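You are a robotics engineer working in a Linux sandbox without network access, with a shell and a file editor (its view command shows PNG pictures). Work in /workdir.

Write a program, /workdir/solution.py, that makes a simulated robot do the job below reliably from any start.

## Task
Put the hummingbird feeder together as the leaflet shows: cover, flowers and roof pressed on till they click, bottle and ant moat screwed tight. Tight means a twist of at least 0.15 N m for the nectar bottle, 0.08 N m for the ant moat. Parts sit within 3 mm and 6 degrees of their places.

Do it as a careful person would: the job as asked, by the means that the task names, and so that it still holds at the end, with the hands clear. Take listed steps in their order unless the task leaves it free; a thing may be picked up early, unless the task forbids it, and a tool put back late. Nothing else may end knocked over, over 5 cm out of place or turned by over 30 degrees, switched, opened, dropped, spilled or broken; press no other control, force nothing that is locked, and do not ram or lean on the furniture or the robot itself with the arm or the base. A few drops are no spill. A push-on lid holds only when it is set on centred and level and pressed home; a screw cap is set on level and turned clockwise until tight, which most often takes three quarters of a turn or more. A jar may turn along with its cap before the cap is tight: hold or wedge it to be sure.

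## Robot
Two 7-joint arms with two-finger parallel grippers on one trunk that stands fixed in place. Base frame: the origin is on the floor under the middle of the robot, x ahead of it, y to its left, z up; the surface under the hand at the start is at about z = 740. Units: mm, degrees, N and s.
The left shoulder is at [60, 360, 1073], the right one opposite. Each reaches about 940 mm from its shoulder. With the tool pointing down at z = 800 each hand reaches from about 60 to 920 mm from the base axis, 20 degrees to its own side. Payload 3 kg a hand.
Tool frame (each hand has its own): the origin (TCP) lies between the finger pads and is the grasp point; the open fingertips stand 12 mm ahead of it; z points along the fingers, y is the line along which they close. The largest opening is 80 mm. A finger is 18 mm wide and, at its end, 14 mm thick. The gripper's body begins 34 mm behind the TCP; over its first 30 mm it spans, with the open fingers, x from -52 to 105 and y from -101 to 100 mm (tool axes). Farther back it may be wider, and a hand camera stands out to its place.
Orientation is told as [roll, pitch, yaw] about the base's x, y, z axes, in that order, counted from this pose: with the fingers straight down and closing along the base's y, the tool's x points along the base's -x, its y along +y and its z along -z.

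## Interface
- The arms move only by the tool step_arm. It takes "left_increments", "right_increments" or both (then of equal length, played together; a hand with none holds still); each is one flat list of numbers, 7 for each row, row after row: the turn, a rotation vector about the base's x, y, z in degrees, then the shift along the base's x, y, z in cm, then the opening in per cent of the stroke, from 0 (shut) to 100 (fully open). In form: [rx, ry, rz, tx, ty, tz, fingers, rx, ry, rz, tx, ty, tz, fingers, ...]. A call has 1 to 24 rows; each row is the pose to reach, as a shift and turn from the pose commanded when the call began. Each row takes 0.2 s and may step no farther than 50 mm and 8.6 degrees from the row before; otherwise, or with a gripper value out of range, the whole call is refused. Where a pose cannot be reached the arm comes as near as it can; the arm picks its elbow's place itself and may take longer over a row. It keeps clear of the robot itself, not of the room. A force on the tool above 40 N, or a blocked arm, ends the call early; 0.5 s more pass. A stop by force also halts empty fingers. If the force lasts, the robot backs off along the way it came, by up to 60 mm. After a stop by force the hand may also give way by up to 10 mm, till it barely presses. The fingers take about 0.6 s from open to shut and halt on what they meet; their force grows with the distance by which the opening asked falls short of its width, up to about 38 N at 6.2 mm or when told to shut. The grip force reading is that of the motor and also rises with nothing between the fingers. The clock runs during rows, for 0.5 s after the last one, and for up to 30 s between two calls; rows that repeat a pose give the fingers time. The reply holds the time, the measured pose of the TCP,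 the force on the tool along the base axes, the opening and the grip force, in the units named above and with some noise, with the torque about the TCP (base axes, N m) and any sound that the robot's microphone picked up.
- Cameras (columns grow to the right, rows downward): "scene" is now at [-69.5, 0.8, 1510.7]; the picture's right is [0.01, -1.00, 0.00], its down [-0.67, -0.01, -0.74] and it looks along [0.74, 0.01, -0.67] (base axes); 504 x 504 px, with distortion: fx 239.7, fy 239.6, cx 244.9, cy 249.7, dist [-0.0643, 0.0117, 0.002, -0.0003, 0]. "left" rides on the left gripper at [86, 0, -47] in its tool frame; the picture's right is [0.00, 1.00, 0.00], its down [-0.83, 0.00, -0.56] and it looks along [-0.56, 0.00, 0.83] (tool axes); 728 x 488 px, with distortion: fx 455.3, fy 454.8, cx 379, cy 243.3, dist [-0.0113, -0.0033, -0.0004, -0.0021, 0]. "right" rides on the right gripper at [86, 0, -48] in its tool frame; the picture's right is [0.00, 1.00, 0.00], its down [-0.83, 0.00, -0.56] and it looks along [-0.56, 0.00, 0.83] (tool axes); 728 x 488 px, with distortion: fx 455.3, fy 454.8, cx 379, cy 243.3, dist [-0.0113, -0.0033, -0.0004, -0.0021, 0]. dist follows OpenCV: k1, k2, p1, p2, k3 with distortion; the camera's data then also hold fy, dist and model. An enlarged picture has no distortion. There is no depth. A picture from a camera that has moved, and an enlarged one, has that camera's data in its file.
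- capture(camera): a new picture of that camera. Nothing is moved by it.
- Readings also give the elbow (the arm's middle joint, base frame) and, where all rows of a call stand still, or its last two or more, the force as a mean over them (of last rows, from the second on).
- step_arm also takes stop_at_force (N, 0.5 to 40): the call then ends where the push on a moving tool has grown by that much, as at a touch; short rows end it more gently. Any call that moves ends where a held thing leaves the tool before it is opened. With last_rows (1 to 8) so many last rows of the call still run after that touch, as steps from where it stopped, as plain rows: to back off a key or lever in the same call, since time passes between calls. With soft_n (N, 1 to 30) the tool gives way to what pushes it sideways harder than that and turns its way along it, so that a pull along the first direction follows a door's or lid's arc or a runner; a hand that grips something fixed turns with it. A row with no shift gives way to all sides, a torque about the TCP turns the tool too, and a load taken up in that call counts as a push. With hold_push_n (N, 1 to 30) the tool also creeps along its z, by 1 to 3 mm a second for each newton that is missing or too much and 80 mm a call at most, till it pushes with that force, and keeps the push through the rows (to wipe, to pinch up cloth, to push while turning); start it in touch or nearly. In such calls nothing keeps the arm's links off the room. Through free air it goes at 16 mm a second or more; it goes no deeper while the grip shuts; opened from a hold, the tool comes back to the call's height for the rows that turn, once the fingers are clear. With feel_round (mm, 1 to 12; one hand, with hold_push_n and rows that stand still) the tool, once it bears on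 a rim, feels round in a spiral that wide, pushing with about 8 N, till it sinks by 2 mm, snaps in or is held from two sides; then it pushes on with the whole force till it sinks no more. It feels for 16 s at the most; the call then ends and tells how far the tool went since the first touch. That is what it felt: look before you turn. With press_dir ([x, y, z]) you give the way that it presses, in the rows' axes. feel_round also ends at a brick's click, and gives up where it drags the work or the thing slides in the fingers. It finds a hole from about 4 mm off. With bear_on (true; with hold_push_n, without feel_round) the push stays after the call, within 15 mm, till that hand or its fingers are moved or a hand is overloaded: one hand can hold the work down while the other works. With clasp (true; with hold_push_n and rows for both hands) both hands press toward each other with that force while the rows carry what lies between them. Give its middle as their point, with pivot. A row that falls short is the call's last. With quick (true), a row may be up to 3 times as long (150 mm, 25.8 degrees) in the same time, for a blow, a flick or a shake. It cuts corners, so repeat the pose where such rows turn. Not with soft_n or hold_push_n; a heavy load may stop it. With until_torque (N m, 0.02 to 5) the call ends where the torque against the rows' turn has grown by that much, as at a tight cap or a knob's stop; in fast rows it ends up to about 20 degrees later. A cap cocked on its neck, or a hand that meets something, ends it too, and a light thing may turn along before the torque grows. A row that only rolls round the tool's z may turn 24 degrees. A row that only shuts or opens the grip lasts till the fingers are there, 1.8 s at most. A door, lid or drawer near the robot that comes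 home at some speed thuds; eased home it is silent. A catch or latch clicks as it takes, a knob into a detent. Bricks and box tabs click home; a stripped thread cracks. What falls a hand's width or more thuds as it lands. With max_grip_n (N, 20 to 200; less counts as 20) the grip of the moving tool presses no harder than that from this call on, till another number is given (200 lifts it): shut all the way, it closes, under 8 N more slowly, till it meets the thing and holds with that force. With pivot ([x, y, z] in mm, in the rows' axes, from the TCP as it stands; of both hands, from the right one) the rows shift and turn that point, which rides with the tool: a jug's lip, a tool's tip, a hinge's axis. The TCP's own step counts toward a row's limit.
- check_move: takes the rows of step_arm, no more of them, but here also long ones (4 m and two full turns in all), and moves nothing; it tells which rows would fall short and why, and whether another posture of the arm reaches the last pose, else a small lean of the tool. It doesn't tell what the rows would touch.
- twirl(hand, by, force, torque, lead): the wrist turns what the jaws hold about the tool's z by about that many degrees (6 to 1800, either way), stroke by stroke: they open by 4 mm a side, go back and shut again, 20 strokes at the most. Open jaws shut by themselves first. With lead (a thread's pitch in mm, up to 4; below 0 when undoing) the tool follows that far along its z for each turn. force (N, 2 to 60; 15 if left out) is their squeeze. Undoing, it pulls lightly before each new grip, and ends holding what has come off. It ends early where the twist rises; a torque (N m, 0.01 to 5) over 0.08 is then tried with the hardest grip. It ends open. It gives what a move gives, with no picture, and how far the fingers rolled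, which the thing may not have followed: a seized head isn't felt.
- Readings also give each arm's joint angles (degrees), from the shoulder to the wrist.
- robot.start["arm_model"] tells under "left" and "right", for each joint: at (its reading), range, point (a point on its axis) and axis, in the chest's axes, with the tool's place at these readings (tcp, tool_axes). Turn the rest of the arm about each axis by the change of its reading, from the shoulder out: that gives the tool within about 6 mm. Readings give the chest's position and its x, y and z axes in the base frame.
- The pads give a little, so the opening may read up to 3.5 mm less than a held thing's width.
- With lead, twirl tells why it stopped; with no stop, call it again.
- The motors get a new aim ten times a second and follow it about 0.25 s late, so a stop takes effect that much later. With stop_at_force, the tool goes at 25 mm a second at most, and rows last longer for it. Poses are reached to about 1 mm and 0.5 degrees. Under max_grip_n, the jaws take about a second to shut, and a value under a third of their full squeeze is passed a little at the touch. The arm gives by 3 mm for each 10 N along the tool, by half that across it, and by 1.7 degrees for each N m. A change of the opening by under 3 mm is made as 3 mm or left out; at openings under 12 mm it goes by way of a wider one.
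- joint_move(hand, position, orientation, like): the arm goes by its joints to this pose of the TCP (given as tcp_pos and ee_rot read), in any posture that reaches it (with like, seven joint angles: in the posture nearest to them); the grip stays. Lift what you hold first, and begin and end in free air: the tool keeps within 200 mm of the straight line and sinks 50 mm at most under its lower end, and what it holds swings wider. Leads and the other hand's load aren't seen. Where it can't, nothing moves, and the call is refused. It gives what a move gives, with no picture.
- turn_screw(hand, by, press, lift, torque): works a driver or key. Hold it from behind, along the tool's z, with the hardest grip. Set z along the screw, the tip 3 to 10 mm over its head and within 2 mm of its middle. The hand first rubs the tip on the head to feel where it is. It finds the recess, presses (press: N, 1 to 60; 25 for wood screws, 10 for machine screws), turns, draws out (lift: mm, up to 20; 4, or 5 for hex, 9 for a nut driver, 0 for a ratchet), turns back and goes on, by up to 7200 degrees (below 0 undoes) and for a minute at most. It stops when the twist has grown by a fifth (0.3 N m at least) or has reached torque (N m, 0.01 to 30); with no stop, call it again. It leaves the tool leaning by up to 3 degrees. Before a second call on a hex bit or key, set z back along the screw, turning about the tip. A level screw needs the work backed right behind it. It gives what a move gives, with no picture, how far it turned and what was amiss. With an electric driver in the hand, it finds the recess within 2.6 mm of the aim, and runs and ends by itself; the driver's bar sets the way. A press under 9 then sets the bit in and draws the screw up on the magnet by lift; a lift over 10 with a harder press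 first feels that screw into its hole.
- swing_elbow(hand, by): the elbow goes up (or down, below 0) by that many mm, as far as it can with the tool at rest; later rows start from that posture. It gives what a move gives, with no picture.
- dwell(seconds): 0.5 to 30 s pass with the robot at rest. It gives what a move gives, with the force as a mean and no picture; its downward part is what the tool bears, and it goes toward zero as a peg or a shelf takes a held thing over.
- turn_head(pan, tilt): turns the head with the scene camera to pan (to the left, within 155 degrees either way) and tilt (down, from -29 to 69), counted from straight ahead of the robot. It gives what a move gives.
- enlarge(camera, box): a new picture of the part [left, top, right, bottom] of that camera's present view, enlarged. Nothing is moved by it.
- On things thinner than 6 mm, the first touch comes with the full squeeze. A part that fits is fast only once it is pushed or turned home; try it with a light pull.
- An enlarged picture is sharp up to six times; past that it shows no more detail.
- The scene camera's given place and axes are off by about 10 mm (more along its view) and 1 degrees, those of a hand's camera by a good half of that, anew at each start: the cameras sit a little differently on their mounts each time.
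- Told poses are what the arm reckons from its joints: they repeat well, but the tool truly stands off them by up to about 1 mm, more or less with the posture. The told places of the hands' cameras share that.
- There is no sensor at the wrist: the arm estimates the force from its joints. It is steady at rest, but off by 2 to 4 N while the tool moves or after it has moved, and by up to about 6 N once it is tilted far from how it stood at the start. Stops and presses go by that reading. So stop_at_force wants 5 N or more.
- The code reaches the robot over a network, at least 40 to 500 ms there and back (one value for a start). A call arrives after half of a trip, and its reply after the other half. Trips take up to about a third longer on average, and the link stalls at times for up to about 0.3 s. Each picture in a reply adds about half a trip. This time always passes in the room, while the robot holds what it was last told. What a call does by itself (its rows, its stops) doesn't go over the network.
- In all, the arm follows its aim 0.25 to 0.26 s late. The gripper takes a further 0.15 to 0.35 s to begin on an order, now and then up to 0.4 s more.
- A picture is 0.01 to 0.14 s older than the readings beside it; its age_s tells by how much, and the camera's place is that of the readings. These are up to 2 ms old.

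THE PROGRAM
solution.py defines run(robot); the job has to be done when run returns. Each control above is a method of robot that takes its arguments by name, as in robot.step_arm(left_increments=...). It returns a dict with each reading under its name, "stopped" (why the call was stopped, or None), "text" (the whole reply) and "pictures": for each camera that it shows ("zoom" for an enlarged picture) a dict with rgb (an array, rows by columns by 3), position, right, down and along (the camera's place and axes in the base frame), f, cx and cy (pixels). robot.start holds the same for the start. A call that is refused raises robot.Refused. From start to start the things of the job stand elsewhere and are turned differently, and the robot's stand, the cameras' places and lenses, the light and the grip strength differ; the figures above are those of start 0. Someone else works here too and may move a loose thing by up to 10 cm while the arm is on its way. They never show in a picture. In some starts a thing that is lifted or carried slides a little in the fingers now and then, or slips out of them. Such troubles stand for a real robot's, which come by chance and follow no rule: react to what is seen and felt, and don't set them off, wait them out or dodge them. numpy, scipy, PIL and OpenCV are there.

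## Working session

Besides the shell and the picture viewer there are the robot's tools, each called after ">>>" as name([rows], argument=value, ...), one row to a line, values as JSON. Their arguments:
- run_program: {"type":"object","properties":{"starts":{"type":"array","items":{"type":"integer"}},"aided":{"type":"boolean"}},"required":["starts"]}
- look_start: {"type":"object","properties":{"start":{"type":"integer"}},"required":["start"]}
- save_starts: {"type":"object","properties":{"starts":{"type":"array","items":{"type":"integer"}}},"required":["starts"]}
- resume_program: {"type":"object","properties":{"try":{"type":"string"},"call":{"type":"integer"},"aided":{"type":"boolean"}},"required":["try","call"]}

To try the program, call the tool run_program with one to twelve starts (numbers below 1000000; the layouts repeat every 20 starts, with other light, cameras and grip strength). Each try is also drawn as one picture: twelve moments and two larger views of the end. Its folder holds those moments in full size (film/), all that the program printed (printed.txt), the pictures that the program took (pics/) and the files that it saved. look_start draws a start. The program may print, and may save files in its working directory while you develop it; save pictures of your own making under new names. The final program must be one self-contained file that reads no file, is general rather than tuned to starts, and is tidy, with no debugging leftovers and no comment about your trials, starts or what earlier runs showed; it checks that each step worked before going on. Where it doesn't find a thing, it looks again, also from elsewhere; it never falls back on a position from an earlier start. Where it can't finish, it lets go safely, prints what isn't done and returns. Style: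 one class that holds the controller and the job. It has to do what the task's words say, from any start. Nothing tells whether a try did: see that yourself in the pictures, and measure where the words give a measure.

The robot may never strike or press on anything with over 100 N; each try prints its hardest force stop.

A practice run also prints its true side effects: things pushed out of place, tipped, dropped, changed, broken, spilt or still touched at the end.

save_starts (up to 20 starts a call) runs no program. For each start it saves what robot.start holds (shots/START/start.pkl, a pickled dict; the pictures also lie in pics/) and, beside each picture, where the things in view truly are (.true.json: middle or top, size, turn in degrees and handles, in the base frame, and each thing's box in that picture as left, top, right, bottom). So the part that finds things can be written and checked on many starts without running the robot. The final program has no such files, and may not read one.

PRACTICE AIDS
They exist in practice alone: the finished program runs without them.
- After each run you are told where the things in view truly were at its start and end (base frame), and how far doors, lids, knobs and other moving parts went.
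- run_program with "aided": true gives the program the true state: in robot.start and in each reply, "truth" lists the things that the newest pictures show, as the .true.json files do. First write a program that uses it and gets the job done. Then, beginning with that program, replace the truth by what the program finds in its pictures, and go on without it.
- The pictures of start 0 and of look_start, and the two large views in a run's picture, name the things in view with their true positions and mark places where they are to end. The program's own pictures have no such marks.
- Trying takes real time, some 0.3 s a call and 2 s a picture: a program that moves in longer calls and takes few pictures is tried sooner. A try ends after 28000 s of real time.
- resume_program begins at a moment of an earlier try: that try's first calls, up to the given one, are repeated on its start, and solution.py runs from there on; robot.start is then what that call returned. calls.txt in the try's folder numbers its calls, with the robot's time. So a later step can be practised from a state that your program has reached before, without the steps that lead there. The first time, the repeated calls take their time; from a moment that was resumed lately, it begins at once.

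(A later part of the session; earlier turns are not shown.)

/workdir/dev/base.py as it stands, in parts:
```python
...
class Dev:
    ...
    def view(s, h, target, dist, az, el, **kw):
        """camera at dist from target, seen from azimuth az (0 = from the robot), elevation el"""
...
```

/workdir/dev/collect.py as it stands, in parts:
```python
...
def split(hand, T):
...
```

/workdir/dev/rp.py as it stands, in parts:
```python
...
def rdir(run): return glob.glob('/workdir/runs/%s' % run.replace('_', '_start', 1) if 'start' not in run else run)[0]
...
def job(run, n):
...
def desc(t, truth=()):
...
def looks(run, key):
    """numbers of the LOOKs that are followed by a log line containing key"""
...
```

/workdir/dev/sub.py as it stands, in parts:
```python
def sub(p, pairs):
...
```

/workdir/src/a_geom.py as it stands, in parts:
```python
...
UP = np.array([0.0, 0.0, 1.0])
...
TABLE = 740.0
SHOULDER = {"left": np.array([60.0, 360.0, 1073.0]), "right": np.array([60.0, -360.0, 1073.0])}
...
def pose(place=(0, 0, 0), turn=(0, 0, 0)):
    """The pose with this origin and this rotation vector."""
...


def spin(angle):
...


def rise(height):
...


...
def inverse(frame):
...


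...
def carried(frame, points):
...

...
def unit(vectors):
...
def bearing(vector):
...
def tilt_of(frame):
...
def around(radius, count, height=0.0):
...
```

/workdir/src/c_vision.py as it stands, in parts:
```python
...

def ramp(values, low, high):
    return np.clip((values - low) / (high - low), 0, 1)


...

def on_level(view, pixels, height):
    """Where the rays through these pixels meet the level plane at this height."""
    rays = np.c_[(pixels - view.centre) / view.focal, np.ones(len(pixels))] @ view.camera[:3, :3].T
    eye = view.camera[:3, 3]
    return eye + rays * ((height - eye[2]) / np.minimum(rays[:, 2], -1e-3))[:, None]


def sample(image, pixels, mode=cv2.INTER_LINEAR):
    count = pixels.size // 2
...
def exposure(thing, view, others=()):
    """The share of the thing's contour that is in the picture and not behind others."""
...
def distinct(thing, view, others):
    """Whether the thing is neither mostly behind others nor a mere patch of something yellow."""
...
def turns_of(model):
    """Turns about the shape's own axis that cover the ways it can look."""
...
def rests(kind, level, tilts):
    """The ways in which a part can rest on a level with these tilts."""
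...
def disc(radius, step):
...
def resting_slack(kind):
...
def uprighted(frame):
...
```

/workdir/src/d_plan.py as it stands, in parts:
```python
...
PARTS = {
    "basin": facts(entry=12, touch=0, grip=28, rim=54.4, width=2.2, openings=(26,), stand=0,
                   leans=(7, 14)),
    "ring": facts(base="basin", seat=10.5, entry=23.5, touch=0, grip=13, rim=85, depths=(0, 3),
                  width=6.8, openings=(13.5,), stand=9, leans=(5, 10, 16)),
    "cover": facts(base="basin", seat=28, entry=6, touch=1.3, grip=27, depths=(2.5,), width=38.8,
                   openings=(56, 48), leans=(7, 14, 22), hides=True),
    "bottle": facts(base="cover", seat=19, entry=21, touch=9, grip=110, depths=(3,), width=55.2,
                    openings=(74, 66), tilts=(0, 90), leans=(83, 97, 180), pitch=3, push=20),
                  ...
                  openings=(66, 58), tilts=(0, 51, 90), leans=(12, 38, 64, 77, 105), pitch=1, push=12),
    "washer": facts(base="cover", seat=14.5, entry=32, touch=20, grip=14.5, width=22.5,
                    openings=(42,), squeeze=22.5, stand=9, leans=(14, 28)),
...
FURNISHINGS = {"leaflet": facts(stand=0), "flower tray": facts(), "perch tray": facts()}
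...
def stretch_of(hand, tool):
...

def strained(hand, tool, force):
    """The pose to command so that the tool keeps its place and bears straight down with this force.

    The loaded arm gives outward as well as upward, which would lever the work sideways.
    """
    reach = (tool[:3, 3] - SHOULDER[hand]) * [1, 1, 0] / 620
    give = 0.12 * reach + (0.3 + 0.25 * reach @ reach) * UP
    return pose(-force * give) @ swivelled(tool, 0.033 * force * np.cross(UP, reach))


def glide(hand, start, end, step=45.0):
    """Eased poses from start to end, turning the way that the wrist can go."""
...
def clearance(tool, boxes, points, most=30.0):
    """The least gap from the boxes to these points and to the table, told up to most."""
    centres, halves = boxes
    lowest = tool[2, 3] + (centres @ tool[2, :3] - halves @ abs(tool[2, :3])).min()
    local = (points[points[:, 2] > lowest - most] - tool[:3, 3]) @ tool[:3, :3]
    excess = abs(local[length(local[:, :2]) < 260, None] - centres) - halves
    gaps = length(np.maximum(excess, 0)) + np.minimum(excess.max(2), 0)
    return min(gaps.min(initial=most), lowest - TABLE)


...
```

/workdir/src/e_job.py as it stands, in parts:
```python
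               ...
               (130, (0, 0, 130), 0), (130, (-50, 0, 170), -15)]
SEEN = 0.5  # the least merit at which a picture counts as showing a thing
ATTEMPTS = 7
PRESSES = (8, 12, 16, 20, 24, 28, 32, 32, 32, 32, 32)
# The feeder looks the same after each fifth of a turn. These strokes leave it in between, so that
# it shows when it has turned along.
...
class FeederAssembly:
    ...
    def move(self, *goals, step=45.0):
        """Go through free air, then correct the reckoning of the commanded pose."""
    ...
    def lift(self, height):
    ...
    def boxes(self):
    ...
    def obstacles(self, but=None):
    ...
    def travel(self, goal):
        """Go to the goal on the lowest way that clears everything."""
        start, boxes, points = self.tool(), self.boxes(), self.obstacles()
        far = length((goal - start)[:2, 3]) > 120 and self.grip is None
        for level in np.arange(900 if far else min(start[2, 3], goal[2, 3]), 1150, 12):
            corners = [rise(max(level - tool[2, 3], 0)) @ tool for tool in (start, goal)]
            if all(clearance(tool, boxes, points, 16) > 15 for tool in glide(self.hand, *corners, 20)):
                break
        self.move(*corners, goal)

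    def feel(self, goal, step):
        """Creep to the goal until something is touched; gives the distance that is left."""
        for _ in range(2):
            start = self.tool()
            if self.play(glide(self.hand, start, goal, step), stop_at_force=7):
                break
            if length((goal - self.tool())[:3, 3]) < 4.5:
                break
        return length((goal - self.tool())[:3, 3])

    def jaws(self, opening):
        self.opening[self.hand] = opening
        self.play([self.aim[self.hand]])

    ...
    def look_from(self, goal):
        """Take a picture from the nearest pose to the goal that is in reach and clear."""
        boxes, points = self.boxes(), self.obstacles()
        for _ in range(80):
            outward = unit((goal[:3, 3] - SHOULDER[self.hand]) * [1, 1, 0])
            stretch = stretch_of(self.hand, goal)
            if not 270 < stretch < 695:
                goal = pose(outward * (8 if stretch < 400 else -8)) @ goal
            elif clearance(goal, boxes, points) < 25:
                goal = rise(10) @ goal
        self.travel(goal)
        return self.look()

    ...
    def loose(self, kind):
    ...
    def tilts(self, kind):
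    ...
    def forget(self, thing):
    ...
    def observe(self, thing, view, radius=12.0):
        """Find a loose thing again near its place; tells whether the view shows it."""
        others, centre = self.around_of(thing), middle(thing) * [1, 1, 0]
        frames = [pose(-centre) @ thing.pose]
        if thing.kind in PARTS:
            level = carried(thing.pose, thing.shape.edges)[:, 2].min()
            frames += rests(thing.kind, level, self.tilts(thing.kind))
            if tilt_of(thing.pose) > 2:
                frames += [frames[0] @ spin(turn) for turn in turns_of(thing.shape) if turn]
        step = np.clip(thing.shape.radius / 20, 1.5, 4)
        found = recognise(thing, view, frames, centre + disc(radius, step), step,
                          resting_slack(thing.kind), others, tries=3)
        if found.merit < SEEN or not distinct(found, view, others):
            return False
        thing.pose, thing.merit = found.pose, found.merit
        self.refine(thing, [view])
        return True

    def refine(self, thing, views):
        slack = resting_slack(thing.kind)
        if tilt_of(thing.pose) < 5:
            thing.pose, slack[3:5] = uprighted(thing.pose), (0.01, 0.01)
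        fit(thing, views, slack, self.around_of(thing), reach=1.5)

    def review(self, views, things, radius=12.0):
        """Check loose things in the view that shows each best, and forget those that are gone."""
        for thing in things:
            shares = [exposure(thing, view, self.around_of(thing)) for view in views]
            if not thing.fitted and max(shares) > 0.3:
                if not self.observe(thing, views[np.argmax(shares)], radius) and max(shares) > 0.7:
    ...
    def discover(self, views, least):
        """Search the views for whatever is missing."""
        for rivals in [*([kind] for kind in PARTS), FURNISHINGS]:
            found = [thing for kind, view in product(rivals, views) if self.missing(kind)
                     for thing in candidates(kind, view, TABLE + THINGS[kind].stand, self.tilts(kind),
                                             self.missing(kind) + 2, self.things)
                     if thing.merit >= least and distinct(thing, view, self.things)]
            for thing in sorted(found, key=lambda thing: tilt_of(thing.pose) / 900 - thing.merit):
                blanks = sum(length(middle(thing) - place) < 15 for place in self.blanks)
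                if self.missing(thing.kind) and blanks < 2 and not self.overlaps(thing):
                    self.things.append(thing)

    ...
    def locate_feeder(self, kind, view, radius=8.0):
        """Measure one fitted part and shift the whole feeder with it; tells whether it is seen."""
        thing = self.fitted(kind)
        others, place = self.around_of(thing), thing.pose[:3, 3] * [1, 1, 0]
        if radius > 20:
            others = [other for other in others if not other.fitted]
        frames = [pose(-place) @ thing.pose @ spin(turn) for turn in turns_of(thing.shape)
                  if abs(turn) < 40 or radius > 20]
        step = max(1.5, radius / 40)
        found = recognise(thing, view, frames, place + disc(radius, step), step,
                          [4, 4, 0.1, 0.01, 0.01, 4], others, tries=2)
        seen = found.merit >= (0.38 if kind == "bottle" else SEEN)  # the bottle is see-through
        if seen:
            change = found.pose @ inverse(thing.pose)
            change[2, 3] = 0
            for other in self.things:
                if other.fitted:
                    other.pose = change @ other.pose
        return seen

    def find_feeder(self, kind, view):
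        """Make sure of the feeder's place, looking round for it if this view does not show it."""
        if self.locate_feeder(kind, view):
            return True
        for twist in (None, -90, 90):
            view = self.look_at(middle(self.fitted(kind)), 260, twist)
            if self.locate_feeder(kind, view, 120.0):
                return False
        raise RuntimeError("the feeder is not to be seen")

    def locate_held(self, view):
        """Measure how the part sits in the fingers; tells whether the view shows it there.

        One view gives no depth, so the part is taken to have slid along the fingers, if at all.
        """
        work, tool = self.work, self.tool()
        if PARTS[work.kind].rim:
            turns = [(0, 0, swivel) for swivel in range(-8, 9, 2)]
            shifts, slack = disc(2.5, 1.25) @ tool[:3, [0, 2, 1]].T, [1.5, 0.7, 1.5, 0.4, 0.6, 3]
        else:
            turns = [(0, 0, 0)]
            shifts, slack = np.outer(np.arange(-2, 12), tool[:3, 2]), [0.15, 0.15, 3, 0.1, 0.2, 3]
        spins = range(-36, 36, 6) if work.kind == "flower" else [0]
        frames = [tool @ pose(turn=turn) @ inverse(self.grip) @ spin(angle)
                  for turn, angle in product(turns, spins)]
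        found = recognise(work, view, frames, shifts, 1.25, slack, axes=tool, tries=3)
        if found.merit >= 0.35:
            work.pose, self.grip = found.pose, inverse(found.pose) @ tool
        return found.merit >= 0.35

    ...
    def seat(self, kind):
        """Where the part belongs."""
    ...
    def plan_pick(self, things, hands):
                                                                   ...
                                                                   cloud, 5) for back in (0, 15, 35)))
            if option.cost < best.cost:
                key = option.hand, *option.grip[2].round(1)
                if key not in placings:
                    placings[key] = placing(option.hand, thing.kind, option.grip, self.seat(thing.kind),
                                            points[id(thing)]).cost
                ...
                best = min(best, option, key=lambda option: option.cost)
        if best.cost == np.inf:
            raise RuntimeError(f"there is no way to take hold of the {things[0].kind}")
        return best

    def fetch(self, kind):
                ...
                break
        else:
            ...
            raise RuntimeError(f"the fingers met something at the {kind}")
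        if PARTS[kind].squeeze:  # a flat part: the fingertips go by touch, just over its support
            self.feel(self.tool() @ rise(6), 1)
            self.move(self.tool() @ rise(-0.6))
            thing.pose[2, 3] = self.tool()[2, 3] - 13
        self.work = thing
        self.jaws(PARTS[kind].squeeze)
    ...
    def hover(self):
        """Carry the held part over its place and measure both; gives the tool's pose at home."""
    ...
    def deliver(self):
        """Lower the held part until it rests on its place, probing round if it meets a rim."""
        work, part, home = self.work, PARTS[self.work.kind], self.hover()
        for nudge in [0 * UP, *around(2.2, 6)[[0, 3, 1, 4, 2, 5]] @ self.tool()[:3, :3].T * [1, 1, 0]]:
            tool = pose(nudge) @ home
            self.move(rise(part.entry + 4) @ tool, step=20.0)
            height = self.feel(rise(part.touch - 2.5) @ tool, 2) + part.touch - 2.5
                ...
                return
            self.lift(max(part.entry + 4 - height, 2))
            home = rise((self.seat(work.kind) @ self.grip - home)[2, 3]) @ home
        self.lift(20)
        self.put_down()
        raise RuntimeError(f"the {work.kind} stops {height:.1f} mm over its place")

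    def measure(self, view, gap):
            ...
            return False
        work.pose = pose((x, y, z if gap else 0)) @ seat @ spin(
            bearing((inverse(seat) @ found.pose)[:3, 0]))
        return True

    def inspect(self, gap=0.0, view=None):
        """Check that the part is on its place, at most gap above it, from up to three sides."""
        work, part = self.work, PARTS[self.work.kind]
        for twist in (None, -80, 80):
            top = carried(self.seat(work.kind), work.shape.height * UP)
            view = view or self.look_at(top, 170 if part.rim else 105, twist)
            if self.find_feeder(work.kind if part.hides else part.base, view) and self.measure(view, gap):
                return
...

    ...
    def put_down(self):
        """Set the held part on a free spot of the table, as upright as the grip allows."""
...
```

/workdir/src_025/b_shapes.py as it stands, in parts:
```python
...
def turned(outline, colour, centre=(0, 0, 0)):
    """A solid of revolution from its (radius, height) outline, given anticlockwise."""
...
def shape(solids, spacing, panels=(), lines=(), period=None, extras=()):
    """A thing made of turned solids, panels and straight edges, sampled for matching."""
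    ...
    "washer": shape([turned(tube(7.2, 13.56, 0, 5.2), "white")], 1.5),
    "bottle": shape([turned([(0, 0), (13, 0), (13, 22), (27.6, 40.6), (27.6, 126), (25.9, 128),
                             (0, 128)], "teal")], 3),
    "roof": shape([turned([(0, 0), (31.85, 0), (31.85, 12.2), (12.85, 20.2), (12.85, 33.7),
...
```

```bash
cd /workdir && cp -r src src_028 && python3 - <<'E'
exec(open('dev/sub.py').read())
sub('src/b_shapes.py',[('''    "bottle": shape([turned([(0, 0), (13, 0), (13, 22), (27.6, 40.6), (27.6, 126), (25.9, 128),
                             (0, 128)], "teal")], 3),''','''    "bottle": shape([turned([(0, 0), (13, 0), (13, 22), *[(28, z) for z in (42, 56, 76, 96, 125)],
                             (26, 128), (0, 128)], "teal")], 3),''')])
sub('src/d_plan.py',[('width=55.2','width=55.6'),('touch=20, grip=14.5','touch=20, grip=13.8'),
('''def strained(hand''','''def outward_of(hand, tool):
    return unit((tool[:3, 3] - SHOULDER[hand]) * [1, 1, 0])


def strained(hand''')])
sub('src/e_job.py',[
('''SEEN = 0.5 ''','''LEVELS = TABLE + np.array([0, 4, 12, 42])  # the table, the trays, the blocks on them, the cover
SEEN = 0.5 '''),
# travel
('''            corners = [rise(max(level - tool[2, 3], 0)) @ tool for tool in (start, goal)]
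            if all(clearance(tool, boxes, points, 16) > 15 for tool in glide(self.hand, *corners, 20)):
                break
        self.move(*corners, goal)
''','''            corners = [rise(max(level - tool[2, 3], 0)) @ tool for tool in (start, goal)]
            cramped = min(glide(self.hand, *corners) or corners,
                          key=lambda tool: stretch_of(self.hand, tool))
            if stretch_of(self.hand, cramped) < 262:
                corners.insert(1, self.in_reach(cramped, 290))
            if all(clearance(tool, boxes, points, 16) > 15 for leg in zip(corners, corners[1:])
                   for tool in glide(self.hand, *leg, 20)):
                break
        self.move(*corners, goal)

    def in_reach(self, tool, least=270):
        """The pose shifted from or toward the shoulder until the arm is neither folded nor straight."""
        for _ in range(60):
            stretch = stretch_of(self.hand, tool)
            if not least < stretch < 695:
                tool = pose(outward_of(self.hand, tool) * (8 if stretch < 400 else -8)) @ tool
        return tool
'''),
('''        boxes, points = self.boxes(), self.obstacles()
        for _ in range(80):
            outward = unit((goal[:3, 3] - SHOULDER[self.hand]) * [1, 1, 0])
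            stretch = stretch_of(self.hand, goal)
            if not 270 < stretch < 695:
                goal = pose(outward * (8 if stretch < 400 else -8)) @ goal
            elif clearance(goal, boxes, points) < 25:
                goal = rise(10) @ goal
        self.travel(goal)
''','''        boxes, points, goal = self.boxes(), self.obstacles(), self.in_reach(goal)
        while clearance(goal, boxes, points) < 25 and goal[2, 3] < 1200:
            goal = self.in_reach(rise(10) @ goal)
        self.travel(goal)
'''),
# observe
('''        if found.merit < SEEN or not distinct(found, view, others):
            return False
''','''        if found.merit < SEEN or lowest(found) < TABLE - 4 or not distinct(found, view, others):
            return False
'''),
('''            level = carried(thing.pose, thing.shape.edges)[:, 2].min()
            frames += rests(thing.kind, level, self.tilts(thing.kind))
''','''            frames += rests(thing.kind, lowest(thing), self.tilts(thing.kind))
'''),
('''    def refine(self, thing, views):
        slack = resting_slack(thing.kind)
        if tilt_of(thing.pose) < 5:
            thing.pose, slack[3:5] = uprighted(thing.pose), (0.01, 0.01)
''','''    def refine(self, thing, views):
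        """Fit closely, taking a nearly upright thing as upright and a flat one as on its level."""
        slack = resting_slack(thing.kind)
        if tilt_of(thing.pose) < 5:
            thing.pose, slack[3:5] = uprighted(thing.pose), (0.01, 0.01)
            level = LEVELS[abs(LEVELS + 0.7 - thing.pose[2, 3]).argmin()]
            if thing.kind == "washer" and abs(level - thing.pose[2, 3]) < 5:
                sight = thing.pose[:3, 3] - views[-1].camera[:3, 3]
                thing.pose[:3, 3] += sight * (level - thing.pose[2, 3]) / sight[2]
                slack[2] = 0.01
'''),
('''                     if thing.merit >= least and distinct(thing, view, self.things)]
''','''                     if thing.merit >= least and distinct(thing, view, self.things)
                     and (kind in FURNISHINGS or exposure(thing, view) > 0.55)]
'''),
# feeder
('''        frames = [pose(-place) @ thing.pose @ spin(turn) for turn in turns_of(thing.shape)
                  if abs(turn) < 40 or radius > 20]
        step = max(1.5, radius / 40)
        found = recognise(thing, view, frames, place + disc(radius, step), step,
                          [4, 4, 0.1, 0.01, 0.01, 4], others, tries=2)
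        seen = found.merit >= (0.38 if kind == "bottle" else SEEN)  # the bottle is see-through
        if seen:
''','''        turns = turns_of(thing.shape) if radius > 20 or not thing.shape.period else range(-36, 36, 3)
        frames = [pose(-place) @ thing.pose @ spin(turn) for turn in turns]
        step = max(1.5, radius / 40)
        found = recognise(thing, view, frames, place + disc(radius, step), step,
                          [4, 4, 0.1, 0.01, 0.01, 4], others, tries=1)
        if found.merit >= SEEN:
'''),
('''                    other.pose = change @ other.pose
        return seen
''','''                    other.pose = change @ other.pose
        return found.merit >= SEEN
'''),
('''        """Make sure of the feeder's place, looking round for it if this view does not show it."""
        if self.locate_feeder''','''        """Make sure of the feeder's place, looking round for it if this view does not show it."""
        kind = "cover" if kind == "bottle" else kind  # the bottle is see-through
        if self.locate_feeder'''),
# held
('''            shifts, slack = disc(2.5, 1.25) @ tool[:3, [0, 2, 1]].T, [1.5, 0.7, 1.5, 0.4, 0.6, 3]
        else:
''','''            shifts, slack = disc(2.5, 1.25) @ tool[:3, [0, 2, 1]].T, [1.5, 0.7, 1.5, 0.4, 0.6, 3]
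        elif PARTS[work.kind].squeeze:
            turns = [(0, 0, 0)]
            shifts, slack = np.outer(np.arange(-6, 7), tool[:3, 0]), [3, 0.15, 0.2, 0.1, 0.2, 3]
        else:
'''),
('''        One view gives no depth, so the part is taken to have slid along the fingers, if at all.
''','''        One view gives no depth, so a part is taken to have slid along the fingers, if at all,
        and a flat one at their tips across them.
'''),
('''        if best.cost == np.inf:
            raise''','''        if best.cost == np.inf:
            for thing in things:
                self.forget(thing)
            raise'''),
('''        if PARTS[kind].squeeze:  # a flat part: the fingertips go by touch, just over its support
            self.feel(self.tool() @ rise(6), 1)
            self.move(self.tool() @ rise(-0.6))
            thing.pose[2, 3] = self.tool()[2, 3] - 13
''',''),
# deliver
('''        work, part, home = self.work, PARTS[self.work.kind], self.hover()
        for nudge in [0 * UP, *around(2.2, 6)[[0, 3, 1, 4, 2, 5]] @ self.tool()[:3, :3].T * [1, 1, 0]]:
            tool = pose(nudge) @ home
''','''        work, part = self.work, PARTS[self.work.kind]
        for nudge in NUDGES:
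            tool = self.hover()
            tool = pose(spin(bearing(tool[:3, 0]))[:3, :3] @ nudge) @ tool
'''),
('''            self.lift(max(part.entry + 4 - height, 2))
            home = rise((self.seat(work.kind) @ self.grip - home)[2, 3]) @ home
        self.lift(20)
        self.put_down()
''','''            self.lift(20)
        self.put_down()
'''),
('''ATTEMPTS = 7
''','''ATTEMPTS = 7
NUDGES = [0 * UP, 0 * UP, *around(2.2, 6)[[0, 3, 1, 4, 2, 5]]]
'''),
('''        work.pose = pose((x, y, z if gap else 0)) @ seat @ spin(
            bearing((inverse(seat) @ found.pose)[:3, 0]))
''','''        work.pose = seat @ rise(z if gap else 0) @ spin(bearing((inverse(seat) @ found.pose)[:3, 0]))
'''),
])
sub('src/c_vision.py',[('''def ramp(values''','''def lowest(thing):
    return carried(thing.pose, thing.shape.edges)[:, 2].min()


def ramp(values'''),
('''def on_level(view, pixels, height):
    """Where the rays through these pixels meet the level plane at this height."""
    rays = np.c_[(pixels - view.centre) / view.focal, np.ones(len(pixels))] @ view.camera[:3, :3].T
    eye = view.camera[:3, 3]
    return eye + rays * ((height - eye[2]) / np.minimum(rays[:, 2], -1e-3))[:, None]


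''','')])
sub('src/d_plan.py',[('''    lowest = tool[2, 3] + (centres @ tool[2, :3] - halves @ abs(tool[2, :3])).min()
    local = (points[points[:, 2] > lowest - most]''','''    bottom = tool[2, 3] + (centres @ tool[2, :3] - halves @ abs(tool[2, :3])).min()
    local = (points[points[:, 2] > bottom - most]'''),('lowest - TABLE','bottom - TABLE')])
E
dev/build.sh
cat > dev/t3.py <<'E'
exec(open('dev/rp.py').read())
np.set_printoptions(precision=1)
for run in ('025_0','025_4','025_11','025_17','025_2','025_10','028_6','028_9','028_12','028_7','028_1','028_3'):
    ns=looks(run,'observe True washer'); out=[]
    L=open(rdir(run)+'/log.txt').read(); n0=int(L.split('===== lay_in washer')[1].split('LOOK')[1].split()[0])
    for n in (n0,n0+1):
        j,v=job(run,n); j.strayed=set(); w=j.loose('washer')[0]; j.observe(w,v,26 if n==n0 else 12); out.append(desc(w,v.truth))
    print(run,out)
print('roof hover: cover as guide')
for run in ('025_0','025_11','025_17','028_6','028_9','028_12'):
    n=looks(run,'True bottle [')
    n=[k for k in looks(run,'feeder True bottle')][0]
    j,v=job(run,n); 
    rec=recognise
    def recognise(*a,**k):
        global last; last=rec(*a,**k); return last
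    r=j.locate_feeder('cover',v); recognise=rec
    print(run,r,desc(last,v.truth))
E
OMP_NUM_THREADS=1 python3 dev/t3.py
```

```text
1635 solution.py
025_0 ['washer [662.1 364.1 752. ] T0.0 y0 m0.78 ERR [0.1 0.1 0.5] trueT0 y-78', 'washer [662.  363.9 752. ] T0.0 y0 m0.75 ERR [-0.  -0.1  0.5] trueT0 y-78']
025_4 ['washer [667.2 385.2 752. ] T0.0 y-0 m0.76 ERR [-0.8 -0.8  0.5] trueT0 y-91', 'washer [667.  384.9 752. ] T0.0 y-0 m0.72 ERR [-1.  -1.1  0.5] trueT0 y-91']
025_11 ['washer [633.6 519.  752. ] T0.0 y-0 m0.78 ERR [-0.4  0.   0.5] trueT0 y-106', 'washer [633.4 519.  752. ] T0.0 y-0 m0.73 ERR [-0.6  0.   0.5] trueT0 y-106']
025_17 ['washer [520.9 373.6 752. ] T0.0 y0 m0.78 ERR [-0.1  0.6  0.5] trueT0 y-98', 'washer [521.  373.8 752. ] T0.0 y0 m0.75 ERR [-0.   0.8  0.5] trueT0 y-98']
025_2 ['washer [526.1 450.1 752. ] T0.0 y-0 m0.79 ERR [-0.9 -0.9  0.5] trueT0 y-89', 'washer [525.4 449.9 752. ] T0.0 y-0 m0.79 ERR [-1.6 -1.1  0.5] trueT0 y-89']
025_10 ['washer [620.8 369.5 752. ] T0.0 y-0 m0.71 ERR [-1.2 -0.5  0.5] trueT0 y-86', 'washer [620.2 369.7 752. ] T0.0 y0 m0.69 ERR [-1.8 -0.3  0.5] trueT0 y-86']
028_6 ['washer [549.9 315.  752. ] T0.0 y2 m0.72 ERR [-1.1 -0.   0.5] trueT0 y-75', 'washer [550.1 315.1 752. ] T0.0 y2 m0.70 ERR [-0.9  0.1  0.5] trueT0 y-75']
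028_9 ['washer [610.6 390.2 752. ] T0.0 y-0 m0.80 ERR [-0.4 -0.8  0.5] trueT0 y-87', 'washer [609.6 390.5 752. ] T0.0 y0 m0.78 ERR [-1.4 -0.5  0.5] trueT0 y-87']
028_12 ['washer [545.9 503.9 752. ] T0.0 y-0 m0.79 ERR [-0.1  0.9  0.5] trueT0 y-95', 'washer [546.1 502.8 752. ] T0.0 y-0 m0.77 ERR [ 0.1 -0.2  0.5] trueT0 y-95']
028_7 ['washer [566.7 341.1 752. ] T0.0 y0 m0.79 ERR [-0.3  0.1  0.5] trueT0 y-83', 'washer [566.3 341.6 752. ] T0.0 y-0 m0.78 ERR [-0.7  0.6  0.5] trueT0 y-83']
028_1 ['washer [552.2 437.8 752. ] T0.0 y-0 m0.78 ERR [-0.8  0.8  0.5] trueT0 y-92', 'washer [552.1 438.7 752. ] T0.0 y-0 m0.78 ERR [-0.9  1.7  0.5] trueT0 y-92']
028_3 ['washer [653.  384.3 752. ] T0.0 y-0 m0.78 ERR [-1.   0.3  0.5] trueT0 y-94', 'washer [653.5 384.  752. ] T0.0 y-0 m0.76 ERR [-0.5  0.   0.5] trueT0 y-94']
roof hover: cover as guide
025_0 True cover [463.5 125.4 768.1] T0.0 y37 m0.77 ERR [-0.5 -0.6  0.1] trueT0 y-89
025_11 True cover [455.2  61.7 768. ] T0.0 y49 m0.77 ERR [0.2 0.7 0. ] trueT0 y-148
025_17 True cover [442.3 176.7 768.1] T0.0 y40 m0.73 ERR [-0.7  0.6  0.1] trueT0 y-85
028_6 True cover [455.1 111.8 768. ] T0.0 y77 m0.71 ERR [-0.9  1.8  0. ] trueT0 y167
028_9 True cover [479.  130.9 768. ] T0.0 y-11 m0.76 ERR [-1.  -1.1 -0. ] trueT0 y-137
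028_12 True cover [442.7 233.1 768. ] T0.0 y-2 m0.71 ERR [-0.3  1.1  0. ] trueT0 y-55
```

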